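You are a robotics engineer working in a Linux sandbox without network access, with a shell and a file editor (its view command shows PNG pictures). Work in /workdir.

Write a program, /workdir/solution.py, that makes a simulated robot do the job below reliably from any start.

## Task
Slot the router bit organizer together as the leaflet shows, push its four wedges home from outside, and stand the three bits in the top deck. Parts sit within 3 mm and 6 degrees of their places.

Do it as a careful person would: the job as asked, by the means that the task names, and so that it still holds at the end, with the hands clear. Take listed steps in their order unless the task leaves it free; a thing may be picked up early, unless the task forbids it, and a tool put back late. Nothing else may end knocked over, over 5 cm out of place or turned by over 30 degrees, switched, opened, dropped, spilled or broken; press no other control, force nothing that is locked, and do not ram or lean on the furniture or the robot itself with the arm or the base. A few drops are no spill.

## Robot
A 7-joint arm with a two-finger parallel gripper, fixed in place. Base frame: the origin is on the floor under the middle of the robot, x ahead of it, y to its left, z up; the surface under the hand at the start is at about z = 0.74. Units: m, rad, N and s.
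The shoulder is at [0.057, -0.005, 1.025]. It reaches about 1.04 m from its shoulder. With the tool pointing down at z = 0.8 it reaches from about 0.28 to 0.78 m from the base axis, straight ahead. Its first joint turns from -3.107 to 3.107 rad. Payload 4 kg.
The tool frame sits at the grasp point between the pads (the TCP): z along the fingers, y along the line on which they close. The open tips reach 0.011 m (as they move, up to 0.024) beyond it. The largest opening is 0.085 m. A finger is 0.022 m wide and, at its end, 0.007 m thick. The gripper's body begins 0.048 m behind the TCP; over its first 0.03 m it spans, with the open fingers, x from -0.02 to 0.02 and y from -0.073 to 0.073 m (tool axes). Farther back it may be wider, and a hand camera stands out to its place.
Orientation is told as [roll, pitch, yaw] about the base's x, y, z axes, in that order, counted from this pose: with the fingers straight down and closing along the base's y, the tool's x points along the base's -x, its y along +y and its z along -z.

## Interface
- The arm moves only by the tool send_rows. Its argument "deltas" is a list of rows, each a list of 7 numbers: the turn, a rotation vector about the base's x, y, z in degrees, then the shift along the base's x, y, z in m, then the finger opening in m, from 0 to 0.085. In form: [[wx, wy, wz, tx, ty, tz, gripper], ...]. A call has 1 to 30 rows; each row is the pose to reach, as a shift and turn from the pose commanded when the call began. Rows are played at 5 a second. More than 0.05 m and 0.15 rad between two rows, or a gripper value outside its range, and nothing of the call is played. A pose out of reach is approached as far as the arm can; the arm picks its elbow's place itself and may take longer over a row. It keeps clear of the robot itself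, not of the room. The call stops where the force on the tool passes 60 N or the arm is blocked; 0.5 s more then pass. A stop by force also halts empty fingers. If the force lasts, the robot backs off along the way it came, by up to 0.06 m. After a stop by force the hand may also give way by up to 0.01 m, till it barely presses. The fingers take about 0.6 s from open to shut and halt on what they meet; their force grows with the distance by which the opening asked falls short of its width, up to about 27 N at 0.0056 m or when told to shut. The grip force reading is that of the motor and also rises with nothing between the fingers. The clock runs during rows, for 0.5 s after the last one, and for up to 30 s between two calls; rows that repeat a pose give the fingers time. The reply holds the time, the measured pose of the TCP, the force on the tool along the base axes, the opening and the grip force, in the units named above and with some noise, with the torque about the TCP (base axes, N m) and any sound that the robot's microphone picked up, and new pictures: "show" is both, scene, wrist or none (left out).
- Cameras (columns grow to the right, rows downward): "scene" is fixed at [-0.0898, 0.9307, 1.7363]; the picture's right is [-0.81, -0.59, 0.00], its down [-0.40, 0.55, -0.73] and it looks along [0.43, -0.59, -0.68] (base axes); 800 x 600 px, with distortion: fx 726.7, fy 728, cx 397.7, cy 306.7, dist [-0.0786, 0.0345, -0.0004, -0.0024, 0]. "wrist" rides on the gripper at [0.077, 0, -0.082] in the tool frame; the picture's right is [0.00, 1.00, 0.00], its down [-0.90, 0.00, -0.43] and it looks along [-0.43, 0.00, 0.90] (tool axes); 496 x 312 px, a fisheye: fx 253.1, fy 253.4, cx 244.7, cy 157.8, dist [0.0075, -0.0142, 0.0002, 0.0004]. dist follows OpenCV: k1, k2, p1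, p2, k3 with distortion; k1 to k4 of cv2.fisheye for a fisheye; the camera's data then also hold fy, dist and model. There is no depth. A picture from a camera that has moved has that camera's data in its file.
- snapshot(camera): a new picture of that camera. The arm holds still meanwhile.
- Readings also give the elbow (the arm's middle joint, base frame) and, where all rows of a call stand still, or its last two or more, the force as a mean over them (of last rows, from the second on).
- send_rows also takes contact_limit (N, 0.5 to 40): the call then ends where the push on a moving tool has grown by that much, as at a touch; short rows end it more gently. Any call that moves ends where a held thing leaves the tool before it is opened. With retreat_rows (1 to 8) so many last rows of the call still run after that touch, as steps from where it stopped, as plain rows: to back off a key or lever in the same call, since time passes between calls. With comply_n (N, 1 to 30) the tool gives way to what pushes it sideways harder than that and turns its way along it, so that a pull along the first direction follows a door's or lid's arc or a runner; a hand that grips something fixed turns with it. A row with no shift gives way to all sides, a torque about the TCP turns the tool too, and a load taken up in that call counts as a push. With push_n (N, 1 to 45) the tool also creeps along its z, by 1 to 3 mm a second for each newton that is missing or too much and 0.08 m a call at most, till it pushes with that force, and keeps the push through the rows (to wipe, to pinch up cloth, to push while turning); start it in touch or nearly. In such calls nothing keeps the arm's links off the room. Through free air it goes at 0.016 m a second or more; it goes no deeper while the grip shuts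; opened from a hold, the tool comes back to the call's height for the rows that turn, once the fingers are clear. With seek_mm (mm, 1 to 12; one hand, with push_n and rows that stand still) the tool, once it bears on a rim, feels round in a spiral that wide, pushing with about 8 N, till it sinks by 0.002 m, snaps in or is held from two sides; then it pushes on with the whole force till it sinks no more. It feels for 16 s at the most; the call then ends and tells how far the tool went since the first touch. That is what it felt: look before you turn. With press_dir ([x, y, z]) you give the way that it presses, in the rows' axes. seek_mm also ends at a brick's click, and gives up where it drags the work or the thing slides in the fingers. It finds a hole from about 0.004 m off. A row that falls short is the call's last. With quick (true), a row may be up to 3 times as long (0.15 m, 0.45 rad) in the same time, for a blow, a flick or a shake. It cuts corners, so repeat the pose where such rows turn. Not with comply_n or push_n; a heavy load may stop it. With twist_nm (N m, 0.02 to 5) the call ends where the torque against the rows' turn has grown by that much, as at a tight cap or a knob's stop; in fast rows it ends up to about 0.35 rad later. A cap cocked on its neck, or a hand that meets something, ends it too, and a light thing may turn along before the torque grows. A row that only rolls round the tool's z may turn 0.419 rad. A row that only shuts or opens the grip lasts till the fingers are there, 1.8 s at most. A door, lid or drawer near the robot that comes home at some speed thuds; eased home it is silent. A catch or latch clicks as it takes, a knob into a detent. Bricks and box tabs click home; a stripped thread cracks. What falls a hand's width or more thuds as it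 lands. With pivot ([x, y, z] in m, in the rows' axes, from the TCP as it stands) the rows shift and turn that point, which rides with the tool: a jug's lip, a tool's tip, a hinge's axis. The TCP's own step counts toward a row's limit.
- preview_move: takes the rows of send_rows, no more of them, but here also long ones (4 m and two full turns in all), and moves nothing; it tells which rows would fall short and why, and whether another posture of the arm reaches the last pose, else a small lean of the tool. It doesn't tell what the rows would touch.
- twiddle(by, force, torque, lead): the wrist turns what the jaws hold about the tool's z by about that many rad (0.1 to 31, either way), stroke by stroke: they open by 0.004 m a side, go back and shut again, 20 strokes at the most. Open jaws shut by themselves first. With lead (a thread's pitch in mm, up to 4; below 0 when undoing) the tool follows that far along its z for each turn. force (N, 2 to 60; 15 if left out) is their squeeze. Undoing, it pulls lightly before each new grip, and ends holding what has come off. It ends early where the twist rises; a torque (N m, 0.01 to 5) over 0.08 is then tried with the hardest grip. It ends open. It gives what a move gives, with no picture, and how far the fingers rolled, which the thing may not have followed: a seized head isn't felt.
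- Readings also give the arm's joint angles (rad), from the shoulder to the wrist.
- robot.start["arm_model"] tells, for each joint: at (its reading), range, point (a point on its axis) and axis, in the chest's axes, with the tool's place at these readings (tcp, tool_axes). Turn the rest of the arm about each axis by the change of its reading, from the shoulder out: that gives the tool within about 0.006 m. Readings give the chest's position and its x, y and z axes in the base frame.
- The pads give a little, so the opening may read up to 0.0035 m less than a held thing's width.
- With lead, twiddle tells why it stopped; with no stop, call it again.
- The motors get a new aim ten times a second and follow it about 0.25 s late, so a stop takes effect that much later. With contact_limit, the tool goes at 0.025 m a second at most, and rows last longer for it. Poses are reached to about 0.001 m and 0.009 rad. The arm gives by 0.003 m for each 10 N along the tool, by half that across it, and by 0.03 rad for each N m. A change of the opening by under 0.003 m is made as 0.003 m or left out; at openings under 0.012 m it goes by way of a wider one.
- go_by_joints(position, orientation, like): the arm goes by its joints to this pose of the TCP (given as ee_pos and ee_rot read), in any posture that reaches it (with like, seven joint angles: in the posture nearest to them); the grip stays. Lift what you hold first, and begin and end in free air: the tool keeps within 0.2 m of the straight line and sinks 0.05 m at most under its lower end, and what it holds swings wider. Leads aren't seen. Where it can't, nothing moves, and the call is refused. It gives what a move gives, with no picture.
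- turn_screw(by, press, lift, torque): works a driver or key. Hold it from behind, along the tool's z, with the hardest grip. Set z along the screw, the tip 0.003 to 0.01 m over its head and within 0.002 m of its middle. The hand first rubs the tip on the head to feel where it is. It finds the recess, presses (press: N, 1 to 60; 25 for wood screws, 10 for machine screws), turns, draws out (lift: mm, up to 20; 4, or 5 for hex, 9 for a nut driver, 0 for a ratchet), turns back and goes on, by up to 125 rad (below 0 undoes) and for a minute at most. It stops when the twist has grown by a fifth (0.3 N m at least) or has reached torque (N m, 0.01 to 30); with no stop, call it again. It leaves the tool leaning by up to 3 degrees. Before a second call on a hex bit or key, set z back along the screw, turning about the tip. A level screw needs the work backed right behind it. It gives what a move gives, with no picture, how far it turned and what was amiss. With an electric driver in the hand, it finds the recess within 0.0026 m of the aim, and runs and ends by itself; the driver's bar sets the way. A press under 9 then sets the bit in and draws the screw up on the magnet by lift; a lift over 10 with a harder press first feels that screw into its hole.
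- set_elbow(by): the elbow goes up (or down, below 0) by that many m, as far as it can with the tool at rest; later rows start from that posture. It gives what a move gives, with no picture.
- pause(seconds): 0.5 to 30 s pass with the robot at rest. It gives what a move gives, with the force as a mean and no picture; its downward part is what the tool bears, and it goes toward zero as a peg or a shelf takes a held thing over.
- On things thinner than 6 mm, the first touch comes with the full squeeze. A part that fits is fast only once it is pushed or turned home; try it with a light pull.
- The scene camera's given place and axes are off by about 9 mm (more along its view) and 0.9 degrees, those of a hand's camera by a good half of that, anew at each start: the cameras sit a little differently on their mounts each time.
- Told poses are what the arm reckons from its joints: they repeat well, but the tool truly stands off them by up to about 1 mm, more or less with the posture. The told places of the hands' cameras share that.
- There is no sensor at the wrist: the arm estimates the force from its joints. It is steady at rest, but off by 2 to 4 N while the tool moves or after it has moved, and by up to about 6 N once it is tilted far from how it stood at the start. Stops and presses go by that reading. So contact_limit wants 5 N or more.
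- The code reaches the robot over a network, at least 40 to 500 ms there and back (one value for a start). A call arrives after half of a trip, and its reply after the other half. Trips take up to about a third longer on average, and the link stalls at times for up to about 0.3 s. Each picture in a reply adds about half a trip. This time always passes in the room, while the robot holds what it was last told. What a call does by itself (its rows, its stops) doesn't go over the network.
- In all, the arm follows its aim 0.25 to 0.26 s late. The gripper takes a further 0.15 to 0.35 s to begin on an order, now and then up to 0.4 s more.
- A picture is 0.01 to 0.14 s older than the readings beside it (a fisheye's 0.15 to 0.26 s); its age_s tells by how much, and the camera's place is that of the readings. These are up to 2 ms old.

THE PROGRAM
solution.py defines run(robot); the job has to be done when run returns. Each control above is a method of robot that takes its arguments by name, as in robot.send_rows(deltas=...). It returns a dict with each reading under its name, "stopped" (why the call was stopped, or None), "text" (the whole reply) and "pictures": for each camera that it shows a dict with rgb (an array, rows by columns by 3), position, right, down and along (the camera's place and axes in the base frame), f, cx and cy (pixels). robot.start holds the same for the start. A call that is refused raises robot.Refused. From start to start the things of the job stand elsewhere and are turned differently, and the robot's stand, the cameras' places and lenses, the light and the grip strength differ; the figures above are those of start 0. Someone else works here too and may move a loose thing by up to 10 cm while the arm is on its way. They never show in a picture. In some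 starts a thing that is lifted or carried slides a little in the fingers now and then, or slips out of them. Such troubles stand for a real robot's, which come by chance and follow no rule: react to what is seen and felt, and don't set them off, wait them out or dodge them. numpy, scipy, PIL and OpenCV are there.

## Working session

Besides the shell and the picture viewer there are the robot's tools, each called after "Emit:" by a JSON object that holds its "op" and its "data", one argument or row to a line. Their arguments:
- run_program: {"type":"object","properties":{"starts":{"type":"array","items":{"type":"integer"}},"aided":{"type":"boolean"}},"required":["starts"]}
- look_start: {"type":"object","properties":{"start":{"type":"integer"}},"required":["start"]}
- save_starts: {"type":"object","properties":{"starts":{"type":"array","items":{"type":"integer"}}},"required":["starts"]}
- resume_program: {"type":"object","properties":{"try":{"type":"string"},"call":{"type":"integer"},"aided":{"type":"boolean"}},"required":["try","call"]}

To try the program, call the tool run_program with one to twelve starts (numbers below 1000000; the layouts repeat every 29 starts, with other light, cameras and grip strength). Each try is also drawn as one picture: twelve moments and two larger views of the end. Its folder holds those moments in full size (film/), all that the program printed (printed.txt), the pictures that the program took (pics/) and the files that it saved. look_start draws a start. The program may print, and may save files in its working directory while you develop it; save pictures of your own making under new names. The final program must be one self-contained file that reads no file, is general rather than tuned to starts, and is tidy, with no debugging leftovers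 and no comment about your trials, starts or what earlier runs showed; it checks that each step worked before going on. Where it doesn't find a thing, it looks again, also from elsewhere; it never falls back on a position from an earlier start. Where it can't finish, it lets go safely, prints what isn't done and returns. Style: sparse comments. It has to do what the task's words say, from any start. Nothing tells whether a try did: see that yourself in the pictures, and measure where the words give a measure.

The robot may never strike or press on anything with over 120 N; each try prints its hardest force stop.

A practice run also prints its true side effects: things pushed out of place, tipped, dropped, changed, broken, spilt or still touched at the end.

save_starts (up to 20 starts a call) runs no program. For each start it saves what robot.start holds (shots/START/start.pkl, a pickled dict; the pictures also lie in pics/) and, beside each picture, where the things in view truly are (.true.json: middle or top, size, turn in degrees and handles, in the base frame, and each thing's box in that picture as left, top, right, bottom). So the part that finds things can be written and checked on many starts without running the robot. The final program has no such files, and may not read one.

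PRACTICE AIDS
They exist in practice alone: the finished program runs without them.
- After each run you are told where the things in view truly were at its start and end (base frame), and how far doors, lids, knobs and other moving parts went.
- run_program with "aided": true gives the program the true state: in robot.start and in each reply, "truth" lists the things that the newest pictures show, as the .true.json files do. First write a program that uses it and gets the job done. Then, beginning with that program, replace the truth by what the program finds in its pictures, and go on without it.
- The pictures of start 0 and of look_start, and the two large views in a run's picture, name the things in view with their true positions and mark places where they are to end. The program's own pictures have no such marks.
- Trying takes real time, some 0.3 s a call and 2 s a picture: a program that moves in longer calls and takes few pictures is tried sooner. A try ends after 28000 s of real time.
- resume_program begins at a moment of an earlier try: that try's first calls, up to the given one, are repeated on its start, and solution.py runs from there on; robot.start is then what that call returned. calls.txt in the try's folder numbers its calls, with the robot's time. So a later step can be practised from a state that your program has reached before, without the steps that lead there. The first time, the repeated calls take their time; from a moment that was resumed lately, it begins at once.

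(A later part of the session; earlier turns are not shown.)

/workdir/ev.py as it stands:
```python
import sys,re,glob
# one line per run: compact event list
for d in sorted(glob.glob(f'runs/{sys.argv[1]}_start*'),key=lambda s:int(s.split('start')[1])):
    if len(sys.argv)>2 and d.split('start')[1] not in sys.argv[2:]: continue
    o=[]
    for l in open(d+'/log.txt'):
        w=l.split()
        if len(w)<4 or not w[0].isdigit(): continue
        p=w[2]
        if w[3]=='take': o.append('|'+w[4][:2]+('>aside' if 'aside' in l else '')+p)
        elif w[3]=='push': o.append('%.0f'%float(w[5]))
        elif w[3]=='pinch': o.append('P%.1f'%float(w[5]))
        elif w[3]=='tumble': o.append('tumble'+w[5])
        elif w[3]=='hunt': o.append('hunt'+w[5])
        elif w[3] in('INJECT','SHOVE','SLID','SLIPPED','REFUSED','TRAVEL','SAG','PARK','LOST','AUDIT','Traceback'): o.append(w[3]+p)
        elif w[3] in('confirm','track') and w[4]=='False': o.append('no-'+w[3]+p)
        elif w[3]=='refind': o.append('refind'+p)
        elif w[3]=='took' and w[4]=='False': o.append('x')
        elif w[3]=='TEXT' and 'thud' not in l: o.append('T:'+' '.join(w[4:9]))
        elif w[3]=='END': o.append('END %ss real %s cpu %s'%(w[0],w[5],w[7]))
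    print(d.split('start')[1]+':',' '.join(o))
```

View /workdir/runs/044_start176/film.png

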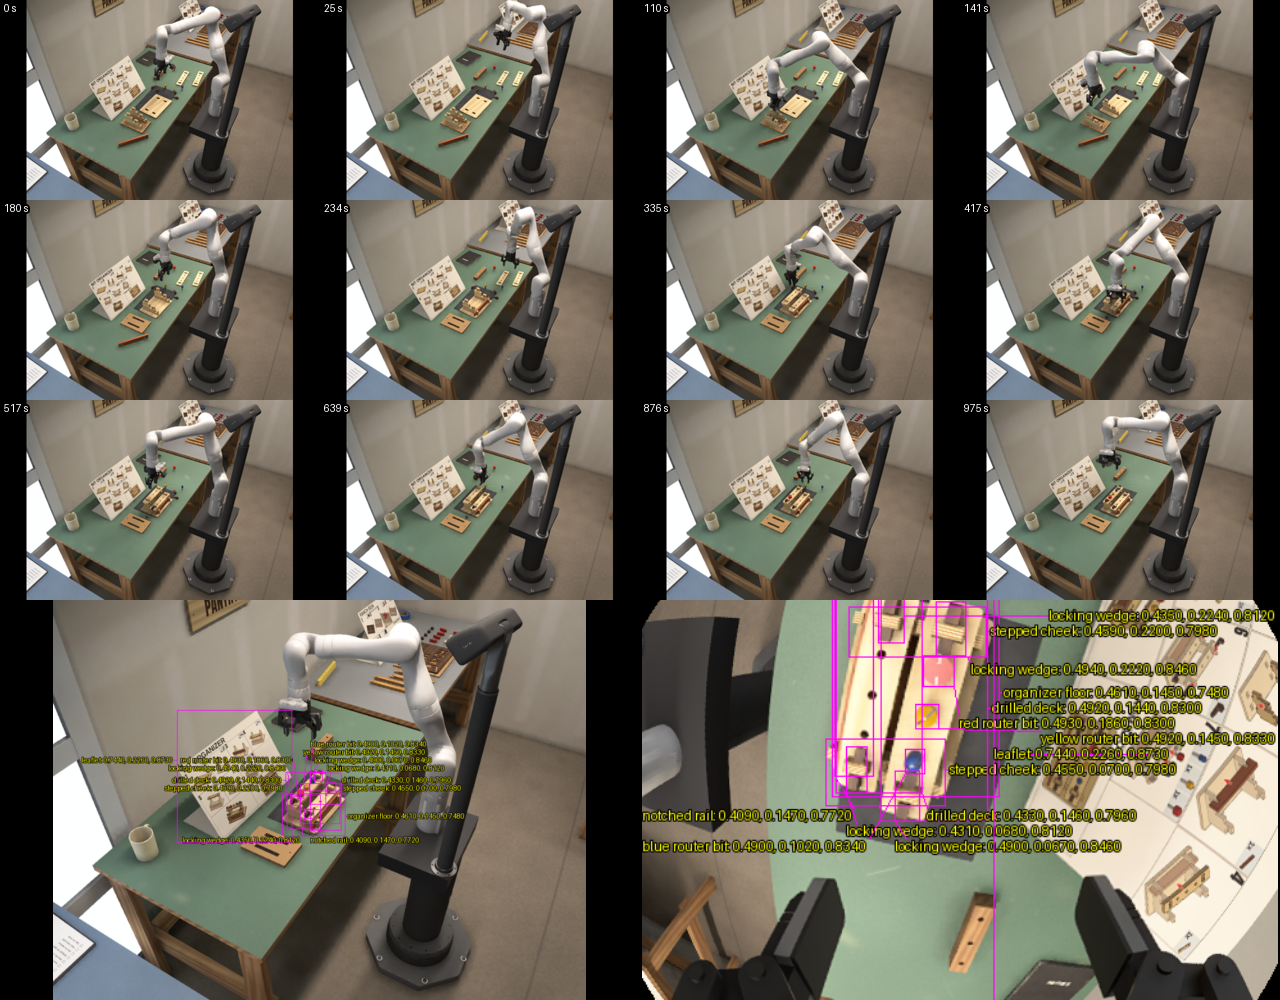

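```bash
cd /workdir && head -5 runs/044_start176/calls.txt; grep -c . runs/044_start176/calls.txt; for i in 174 175 176 177 178 179 180 181 182 183 184 185; do echo "$i: $(grep -ciE 'thud|left the tool' runs/044_start$i/calls.txt) $(ls runs/044_start$i/pics/*.png | wc -l)"; done; ls runs/044_start176; cat raw.py; cat ev2.sh; cat hook.py; cat inject.py
```

```text
1 3.5 s send_rows
2 4.7 s send_rows
3 7.7 s go_by_joints
4 9.2 s send_rows
5 9.5 s snapshot
461
174: 0 140
175: 0 118
176: 0 145
177: 0 118
178: 0 152
179: 0 136
180: 0 118
181: 0 140
182: 0 149
183: 0 118
184: 0 123
185: 0 123
calls.txt
film
film.png
pics
printed.txt
solution.py
from dev import *
def files(run): return sorted(glob.glob(f'runs/{run}/pics/*wrist.png'),key=lambda f:int(f.split('/')[-1].split('_')[0]))
def rawview(f,mount,colour,opening=OPEN,held=False):
    p=json.load(open(f[:-3]+'json')); p['rgb']=cv2.imread(f)[:,:,::-1].copy(); v=View(p,np.array(mount))
    C=pose(LENS,np.array([[0,1,0],[-.9,0,-.43],[-.43,0,.9]]).T/[1,.9975,.9975]); v.hand=v.told@inverse(C)
    v.covers=[hand_body(v.hand,opening,held)]; c=bench_colour(v); v.tints=tints(v,np.array(colour) if c is None else c); return v
if __name__=='__main__':
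    F=files(sys.argv[1]); ims=[]; sc=float(sys.argv[4])
    for i in eval(sys.argv[2]):
        im=cv2.resize(cv2.imread(F[i])[::-1,::-1],None,fx=sc,fy=sc,interpolation=cv2.INTER_CUBIC); cv2.putText(im,str(i),(5,20),0,.6,(0,0,255),2); ims.append(im)
    grid(ims,int(sys.argv[3]),'v/a.jpg')
python ev.py "$@" | sed -E 's/\|(ch|ra|de|re|ye|bl)p[0-9]+ -?[0-3] //g; s/\|wep[0-9]+ 1[1-4] P29\.[3-9] //g; s/INJECTp[0-9]+ SLIPPEDp/INJ/g'
import pickle, time, traceback, base64, zlib
_log = open('log.txt', 'w'); _looks = []; _states = []
np.set_printoptions(precision=2, suppress=True, linewidth=200)
def _six(v): return np.round(np.r_[np.array(v[:3]) * 1e3, np.array(v[3:6]) / DEG], 2)
_S = dict(clock=0, calls=0, job=None)
def _say(*a): print('%.0f c%d p%d' % (_S['clock'], _S['calls'], len(_looks)), *a, file=_log, flush=True)
def _state(j):
    return dict(mount=j.mount.tolist(), colour=j.colour.tolist(), floor=j.floor.pose.tolist() if j.floor else None, loose=[(b.kind, b.pose.tolist()) for b in j.loose],
                scenery=[(b.kind, b.pose.tolist()) for b in j.scenery], slots=[s.body.pose.tolist() if s.body else None for s in j.slots],
                held=(j.held.kind, j.seat.tolist()) if j.held else None, aim=j.arm.aim.tolist(), grip=j.arm.grip, calls=_S['calls'], fallen=bool(j.loose and j.fallen is j.loose[-1]),
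                area=None if j.area is None else (j.plan.xy[0, 0].tolist(), j.plan.xy[-1, -1].tolist(), *[base64.b64encode(zlib.compress(m.tobytes())).decode() for m in (j.area, j.bare)]))
def _restore(j, s):
    j.mount[:] = s['mount']; j.colour = np.array(s['colour']); j.floor = part('floor', np.array(s['floor']))
    j.loose = [part(k, np.array(T)) for k, T in s['loose']]; j.scenery = [part(k, np.array(T)) for k, T in s['scenery']]
    for sl, T in zip(j.slots, s['slots']): sl.body = None if T is None else part(sl.kind, np.array(T))
    j.fallen = j.loose[-1] if s.get('fallen') else None
    j.arm.aim = np.array(s['aim']); j.arm.grip = s['grip']; _S['calls'] = s['calls']
    if s['held']: j.held = part(s['held'][0]); j.seat = np.array(s['held'][1]); j.check_hold()
    j.plan = Plan(s['area'][0], np.array(s['area'][1]) + .002, .004); j.area, j.bare = [np.frombuffer(zlib.decompress(base64.b64decode(m)), bool).reshape(j.plan.xy.shape[:2]) for m in s['area'][2:]]
class _Robot:
    def __init__(self, r): self._r = r; self.start = r.start; self.Refused = r.Refused
    def __getattr__(self, n):
        def f(**k):
            try: r = getattr(self._r, n)(**k)
            except self.Refused as e: _say('REFUSED', n, str(e)[:200]); raise
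            _S['calls'] += 1; _S['clock'] = r.get('clock', _S['clock']); _S['reply'] = r
            if 'truth' in r: _S['truth'] = r['truth']
            if n == 'go_by_joints': _say('  jump', np.array(r['joint angles']))
            t = r.get('text', '')
            if r.get('stopped'): _say('  STOP', str(r['stopped'])[:90], 'F', np.array(r['force']))
            for l in t.split('\n'):
                if any(w in l for w in ('sound', 'short', 'click', 'thud')): _say('  TEXT', l[:200])
            return r
        return f
def _wrap(cls, name, before=None, after=None):
    if not hasattr(cls, name): return
    f = getattr(cls, name)
    def g(self, *a, **k):
        x = before(self, *a, **k) if before else None
        r = f(self, *a, **k)
        if after: after(self, x, r, *a, **k)
        return r
    setattr(cls, name, g)
_fits = []
_wrap(Fit, '_judge', after=lambda f, x, r: _fits.append(f) or _fits.__delitem__(slice(0, -4)))
_wrap(Job, 'look', after=lambda j, x, v: _looks.append(dict(_state(j), area=None, hand=v.hand, truth=_S.get('truth'), opening=j.arm.opening, clock=_S['clock'])))
_wrap(Job, 'audit', lambda j: _say('AUDIT'))
def _fill0(j, slots, *a): _states.append(_state(j)); _say('FILL', len(_states) - 1, [s.name for s in slots])
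_wrap(Job, 'fill', _fill0)
def _take0(j, b, g, *a):
    T = b.pose @ g.seat; _say(' take', b.kind, (b.middle * 1e3).round(), 'cost %.1f lean %.0f open %.0f/%.0f' % (g.cost, np.arccos(-T[2, 2]) / DEG, g.opening * 1e3, g.release * 1e3), 'seat', (g.seat[:3, 3] * 1e3).round(1), '->', g.goal.slot.name if g.goal.slot else 'aside')
_wrap(Job, 'take', _take0, lambda j, x, r, *a: _say(' took', r, 'opening %.1f' % (j.arm.opening * 1e3)))
_wrap(Job, 'confirm', lambda j, b, *a, **k: b.pose.copy(), lambda j, x, r, b, *a, **k: _say('  confirm', r, _six(untwist(inverse(x) @ b.pose)) if b.kind not in BITS else (b.pose - x)[:3, 3] * 1e3, 'z %.1f' % (b.cloud[:, 2].min() * 1e3)))
#_wrap(Job, 'watch_hold', lambda j, *a: j.seat.copy(), lambda j, x, r, *a: _say('  hold', r, _six(untwist(j.seat @ inverse(x))), _fits[-1].support))
_wrap(Job, 'track', lambda j, *a, **k: j.floor.pose.copy(), lambda j, x, r, v, focus=(), *a, **k: _say('  track', r, _six(untwist(inverse(x) @ j.floor.pose)), *[_six(untwist(inverse(j.floor.pose @ s.place) @ s.body.pose)) for s in focus if s.body]))
_wrap(Job, 'refind', after=lambda j, x, r, b, *a, **k: _say('  refind', b.kind, r, (b.middle * 1e3).round(), b.pose[2, :3]))
_wrap(Job, 'travel', after=lambda j, x, r, T, *a, **k: (not r) and _say('  TRAVEL FAILED', T[:3, 3]))
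_wrap(Job, 'survey', after=lambda j, x, r: _say('survey', _six(j.mount), [b.kind for b in j.bodies]))
Job.note = lambda j, *a, **k: _say('  ', *a, *['%s %s' % (n, np.round(np.array(v) * 1e3, 2)) for n, v in k.items()], 'F', np.array(_S.get('reply', {}).get('force', 0)))
_run = run
def run(robot):
    t0 = time.time()
    try:
        if 'RESUME' in globals():
            Job.survey = lambda j: _restore(j, RESUME)
            robot.start.setdefault('pictures', {})
            if 'scene' not in robot.start['pictures']: robot.start['pictures']['scene'] = robot.snapshot(camera='scene')['pictures']['scene']
        _run(_Robot(robot))
    except Exception:
        _say(traceback.format_exc()); print(traceback.format_exc()[-200:])
    _say('END real %.0f cpu %.0f' % (time.time() - t0, time.process_time()))
    pickle.dump(dict(looks=_looks, states=_states), open('dev.pkl', 'wb'))
_I = dict(rng=None, armed=False, left=6, p=0.1)
def _arm_drop(j, *a, **k):
    if _I['rng'] is None: _I['rng'] = np.random.default_rng(int(j.robot.start['pictures']['scene']['rgb'].sum()))
    _I['armed'] = bool(j.held) and _I['left'] > 0 and _I['rng'].random() < (0.5 if j.held.kind in BITS else 0.2 if j.held.kind == 'wedge' else _I['p'])
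_wrap(Job, 'travel', _arm_drop)
_plain = _Robot.__getattr__
def _faulty(self, n):
    f = _plain(self, n)
    def g(**k):
        if n == 'send_rows' and _I['armed']:
            _I['armed'] = False; _I['left'] -= 1
            rows = k['deltas']; cut = int(_I['rng'].integers(0, max(1, len(rows) - 3)))
            rows = rows[:cut] + [r[:6] + [0.06] for r in rows[cut:cut + 4]]
            _say('  INJECT', cut, len(k['deltas']))
            r = dict(f(deltas=rows)); r['stopped'] = 'the held thing left the tool'
            return r
        return f(**k)
    return g
_Robot.__getattr__ = _faulty
```

```bash
cd /workdir && sh ev2.sh 172; cat rv.py
```

```text
from dev import *
def run_views(run):
    D=pickle.load(open(f'runs/{run}/dev.pkl','rb')); F=[f for f in sorted(glob.glob(f'runs/{run}/pics/*wrist.png'),key=lambda f:int(f.split('/')[-1].split('_')[0]))][-len(D['looks']):]
    return D,F
def get(D,F,i,nxt=True):
    l=D['looks'][i]; p=json.load(open(F[i][:-3]+'json')); p['rgb']=cv2.imread(F[i])[:,:,::-1].copy()
    n=D['looks'][min(i+1,len(F)-1)] if nxt else l
    v=View(p,np.array(n['mount'])); v.hand=l['hand']
    v.covers=[hand_body(v.hand,l['opening'],bool(l['held']))]; v.tints=tints(v,np.array(l['colour']))
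    kinds=[s.kind for st in leaflet_steps() for s in st]
    built=([part('floor',np.array(n['floor']))] if n['floor'] else [])+[part(k,np.array(T)) for k,T in zip(kinds,n['slots']) if T]
    loose=[part(k,np.array(T)) for k,T in n['loose']]; sc=[part(k,np.array(T)) for k,T in n['scenery']]
    h=n['held'] if l['held'] and n['held'] else l['held']; held=[part(h[0],v.hand@np.array(h[1]))] if h else []
    return v,built,loose,sc,held
if __name__=='__main__':
    D,F=run_views(sys.argv[1]); ims=[]; sc=float(sys.argv[4]) if len(sys.argv)>4 else 1; raw=len(sys.argv)>5
    for i in eval(sys.argv[2]):
        v,a,b,c,d=get(D,F,i); im=overlay(v,a+b+c+d,sc=sc,crop=False) if not raw else cv2.resize(v.rgb[::-1,::-1,::-1],None,fx=sc,fy=sc,interpolation=cv2.INTER_CUBIC); cv2.putText(im,str(i+1),(5,20),0,.6,(0,0,255),2); ims.append(im)
    grid(ims,int(sys.argv[3]),'v/a.jpg')
```

```bash
cd /workdir && grep -nE " p(7[0-9]|[89][0-9]|1[01][0-9]) " runs/043_start172/log.txt | cut -c1-170 | head -90; python rv.py 043_start172 "[71,72,73,74,75,76,77,78,79,89,90,91]" 3 0.9 raw
```

```text
200:441 c206 p70    conf s [0.76 0.83 0.88 0.  ] F 0
201:441 c206 p70   confirm True [-0.2   1.08 -0.18  0.79 -0.37  0.42] z 740.3
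202:444 c208 p71    conf s [0.74 0.95 0.85 0.  ] F 0
203:444 c208 p71   confirm True [-0.23  0.25 -0.19  0.54  0.06  0.28] z 740.2
204:451 c212 p72    conf s [0.45 0.48 0.86 0.  ] F 0
205:451 c212 p72   confirm True [ 0.07  0.13 -0.43  0.44  0.12  0.07] z 739.7
206:454 c214 p73    gripped d [ 0.05 -0.06  1.02  0.04 -0.01 -0.09] s 0.56 F 0
207:456 c215 p73  took True opening 11.5
208:456 c215 p73   INJECT 26 30
209:463 c216 p73    SLIPPED F [-0.9  1.4  0.2]
210:465 c217 p73   TEXT heard: thud
211:474 c221 p73   jump [ 0.79  0.46  0.02  1.38  0.25  1.37 -1.86]
212:490 c228 p75   jump [ 0.33  0.46  0.03  1.38 -0.27  1.37  1.87]
213:492 c230 p76    trk s [0.84 0.84 2.  ] F 0
214:492 c230 p76   track True [-0.36  0.35  0.52  0.08  0.04 -0.01]
215:492 c230 p76   refind wedge True [628.  22. 811.] [ 0.42  0.89 -0.16]
216:492 c230 p76 FILL 14 ['lower wedge of the left cheek']
217:492 c230 p76  take wedge [628.  22. 811.] cost 17.9 lean 14 open 38/32 seat [19.2 23.1 10. ] -> aside
218:507 c232 p77    conf s [0.   0.   0.01 0.  ] F 0
219:507 c232 p77    conf s [0.   0.   0.01 0.  ] F 0
220:507 c232 p77   confirm False [-0.  0.  0.  0.  0.  0.] z 797.5
221:507 c232 p77   confirm False [-0.  0.  0.  0.  0.  0.] z 797.5
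222:525 c239 p79   jump [ 0.24  0.66  0.03  1.04  0.24  1.5  -1.78]
223:527 c241 p80    trk s [0.85 0.85 2.  ] F 0
224:527 c241 p80   track True [ 0.38 -0.08 -0.94 -0.15  0.09 -0.01]
225:549 c248 p82   jump [-0.34  0.66 -0.03  1.03 -0.24  1.5   1.79]
226:551 c250 p83    tumble s 0.09 at [641.86 -84.37 742.  ] F 0
227:576 c259 p86   jump [-0.66  0.44  0.03  1.34  0.25  1.41 -1.77]
228:595 c272 p91   jump [ 1.22  0.44  0.    1.34  0.26  1.41 -1.78]
229:597 c274 p92   refind wedge True [479. 244. 813.] [-0.    0.01 -1.  ]
230:597 c274 p92  took False opening 85.2
231:597 c274 p92 FILL 15 ['lower wedge of the left cheek']
232:597 c274 p92  take wedge [660. 109. 749.] cost 0.5 lean 2 open 30/24 seat [17.5  0.  27. ] -> lower wedge of the left cheek
233:629 c276 p93    conf s [0.73 0.8  0.9  0.  ] F 0
234:629 c276 p93   confirm True [ 0.48  0.65 -0.13  0.7  -0.16  0.07] z 739.0
235:633 c278 p94    conf s [0.84 0.95 0.94 0.  ] F 0
236:633 c278 p94   confirm True [-0.17  0.05 -0.17  0.4   0.57  0.15] z 738.7
237:640 c282 p95    conf s [0.66 0.57 0.93 0.  ] F 0
238:640 c282 p95   confirm True [ 0.06  0.1  -0.15  0.44  0.22  0.06] z 738.5
239:642 c284 p96    gripped d [-0.57  0.2   0.9  -0.1  -0.04  0.12] s 0.64 F 0
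240:645 c285 p96  took True opening 11.5
241:649 c287 p97    trk s [0.64 0.64 2.  ] F 0
242:649 c287 p97   track True [-0.13 -0.39  0.49  0.06  0.13 -0.21] [ 0.19 -0.1  -0.04  0.03  0.01 -0.19]
243:649 c287 p97    miss astray 19.69 short 37.67 F 0
244:652 c289 p98    trk s [0.7 0.7 2. ] F 0
245:652 c289 p98   track True [-0.18  0.29  0.03  0.1   0.04  0.13] [ 0.07 -0.08 -0.06  0.02  0.08 -0.08]
246:652 c289 p98    miss astray 0.91 short 29.78 F 0
247:655 c290 p98    push short 12.39 off [-12.39   0.17   0.24] rot [-0.02 -0.21 -0.08] F [-0.7  0.4 -1. ]
248:655 c291 p99    trk s [ 0.6  0.6 27. ] F 0
249:655 c291 p99   track True [-0.17 -0.39  0.05 -0.17 -0.04  0.06] [ 0.06 -0.17 -0.16  0.    0.1  -0.07]
250:655 c291 p99    miss astray 0.74 short 12.19 F 0
251:660 c293 p99 FILL 16 ['lower wedge of the left cheek']
252:664 c295 p100    trk s [0.75 0.75 2.  ] F 0
253:664 c295 p100   track True [-0.13  0.58  0.37  0.14 -0.21  0.12] [-0.03 -0.01 -0.02  0.04 -0.03 -0.03]
254:680 c301 p100    pinch opening 29.5 F [-0.2  1.   1.4]
255:684 c303 p100    adopt lower wedge of the left cheek astray 0.74 short -0.5 F [ 0.   1.3 -0.2]
256:684 c303 p100 FILL 17 ['top wedge of the left cheek', 'top wedge of the right cheek']
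257:684 c303 p100  take wedge [329. 155. 749.] cost 1.7 lean 1 open 30/24 seat [17.5  0.  27. ] -> top wedge of the right cheek
258:696 c306 p100   jump [ 0.46  0.25 -0.03  1.65  0.02  1.24  1.6 ]
259:698 c308 p101    conf s [0.75 0.81 0.85 0.  ] F 0
260:698 c308 p101   confirm True [-0.25  0.13 -0.14  0.26 -0.11  0.38] z 738.1
261:701 c310 p102    conf s [0.76 0.95 0.93 0.  ] F 0
262:701 c310 p102   confirm True [-0.3   0.25  0.1  -0.23  0.4  -0.34] z 738.3
263:708 c314 p103    conf s [0.56 0.38 0.93 0.  ] F 0
264:708 c314 p103   confirm True [-0.38 -0.02 -0.49 -0.1   0.97 -0.04] z 737.7
265:710 c316 p104    gripped d [-0.29  0.01  1.05 -0.01  0.01  0.08] s 0.54 F 0
266:713 c317 p104  took True opening 11.5
267:717 c319 p105    trk s [0.79 0.79 2.  ] F 0
268:717 c319 p105   track True [-0.01 -0.27 -0.34  0.03  0.14 -0.01] [ 0.06  0.2   0.02  0.01 -0.01 -0.03]
269:717 c319 p105    miss astray 20.74 short 38.18 F 0
270:719 c321 p106    trk s [0.73 0.73 2.  ] F 0
271:719 c321 p106   track True [-0.07 -0.09 -0.   -0.04 -0.09  0.04] [ 0.09  0.14 -0.01  0.   -0.06  0.07]
272:719 c321 p106    miss astray 0.51 short 30.56 F 0
273:723 c322 p106    push short 12.15 off [12.15 -0.56  0.36] rot [-0.07 -0.2   0.23] F [0.4 0.6 0. ]
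274:723 c323 p107    trk s [ 0.31  0.35 45.  ] F 0
275:723 c323 p107   track True [-1.84 -0.08  0.22 -0.01  0.24 -0.17] [ 0.01  0.14  0.01 -0.01 -0.04  0.23]
276:723 c323 p107    miss astray 0.71 short 13.62 F 0
277:728 c325 p107 FILL 18 ['top wedge of the left cheek', 'top wedge of the right cheek']
278:732 c327 p108    trk s [0.35 0.69 2.  ] F 0
279:732 c327 p108   track True [ 2.79  0.16 -0.51  0.01 -0.32  0.1 ] [ 0.01  0.36 -0.02 -0.02  0.03  0.14]
280:748 c333 p108    pinch opening 29.5 F [-1.1  1.2  0.6]
281:752 c335 p108    adopt top wedge of the right cheek astray 0.71 short -0.5 F [ 0.5  1.5 -0.2]
282:752 c335 p108 FILL 19 ['top wedge of the left cheek']
283:776 c342 p110   jump [ 0.76  0.48  0.02  1.35  0.25  1.38 -1.84]
284:778 c344 p111    trk s [0.82 0.82 2.  ] F 0
285:778 c344 p111   track True [-0.31  0.2   0.58 -0.01  0.02 -0.11]
286:778 c344 p111   refind wedge True [617.  19. 812.] [ 0.51  0.04 -0.86]
287:778 c344 p111 FILL 20 ['top wedge of the left cheek']
288:778 c344 p111  take wedge [617.  19. 812.] cost 25.6 lean 61 open 30/24 seat [ -2.7   0.  -17.2] -> aside
289:792 c346 p112    conf s [0.09 0.08 0.01 0.  ] F 0
```

View /workdir/v/a.jpg

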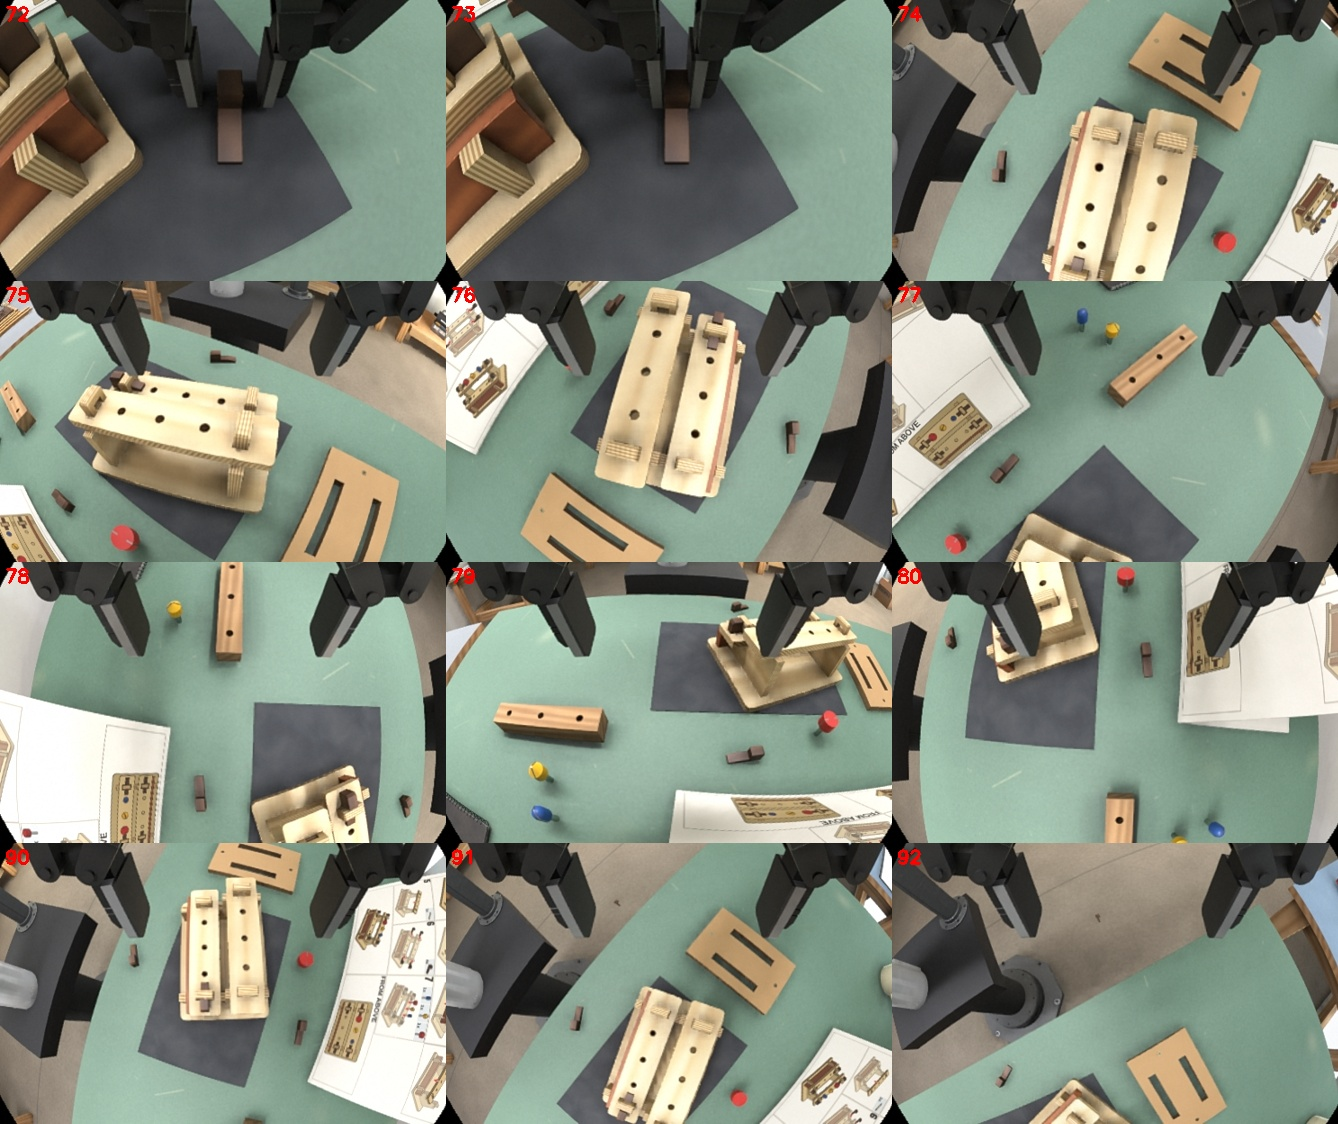

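```bash
cd /workdir && python raw.py 044_start176 "range(55,145,3)" 6 0.55
```

```text
(no output)
```

View /workdir/v/a.jpg

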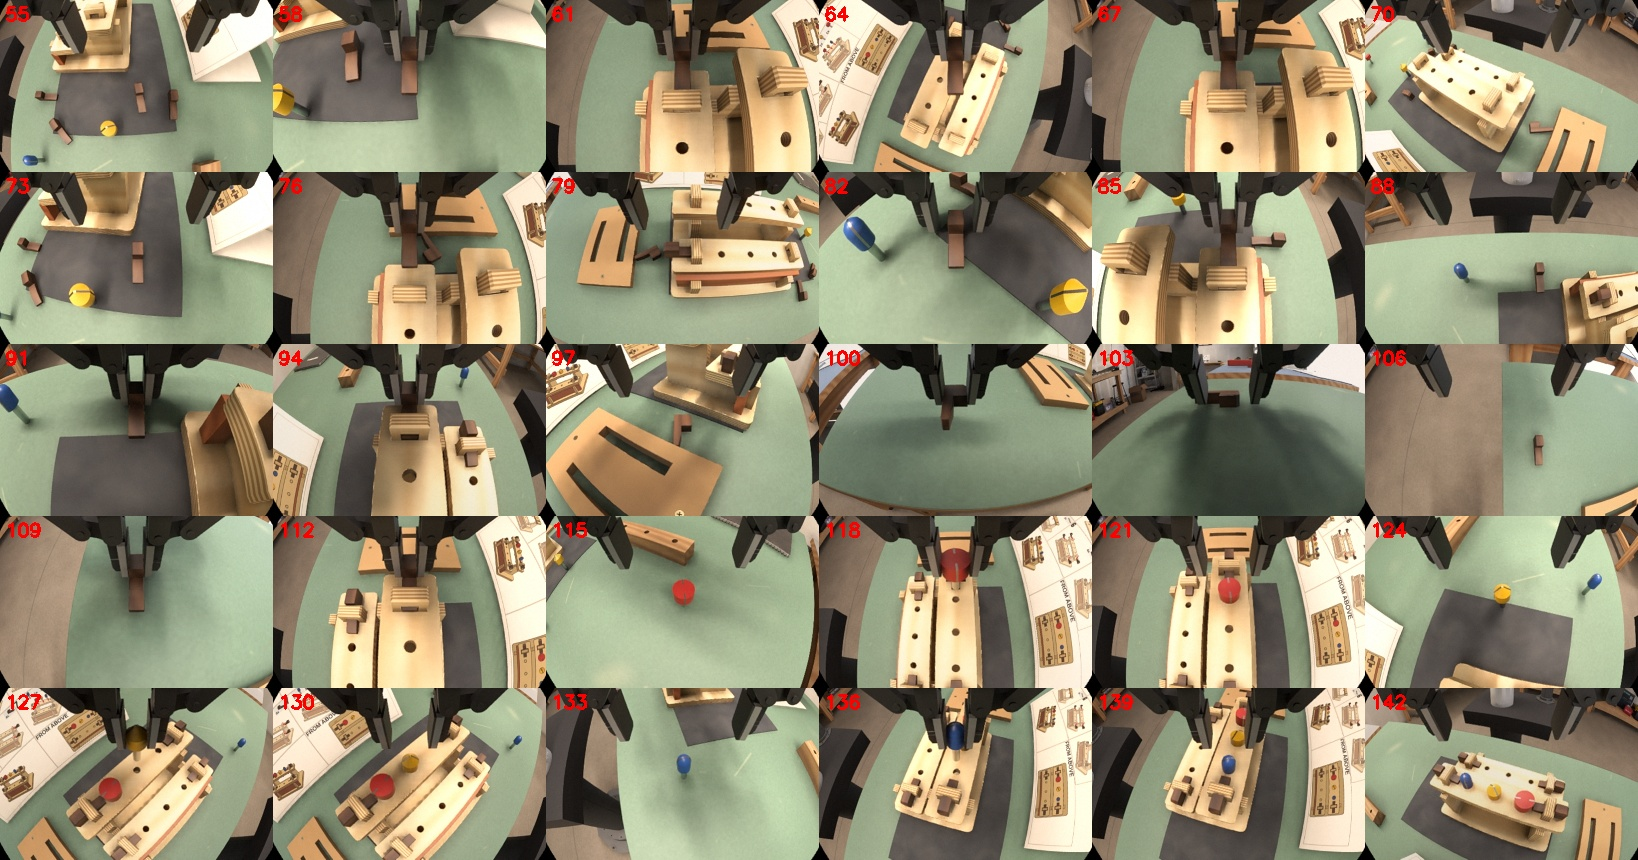

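```bash
cd /workdir && python raw.py 044_start176 "[57,58,59,60,61,62,66,67,68,69,76,77]" 3 1.05; cat runs/044_start176/pics/$(ls runs/044_start176/pics | grep wrist.json | sort -n | sed -n 60p)
```

```text
{"position": [0.4359, 0.217, 0.9312], "right": [-0.9985, 0.0561, 0.0043], "down": [0.0526, 0.9047, 0.4228], "along": [0.0198, 0.4224, -0.9062], "f": 253.1, "cx": 244.7, "cy": 157.8, "fy": 253.4, "dist": [0.0075, -0.0142, 0.0002, 0.0004], "model": "fisheye", "age_s": 0.204}
```

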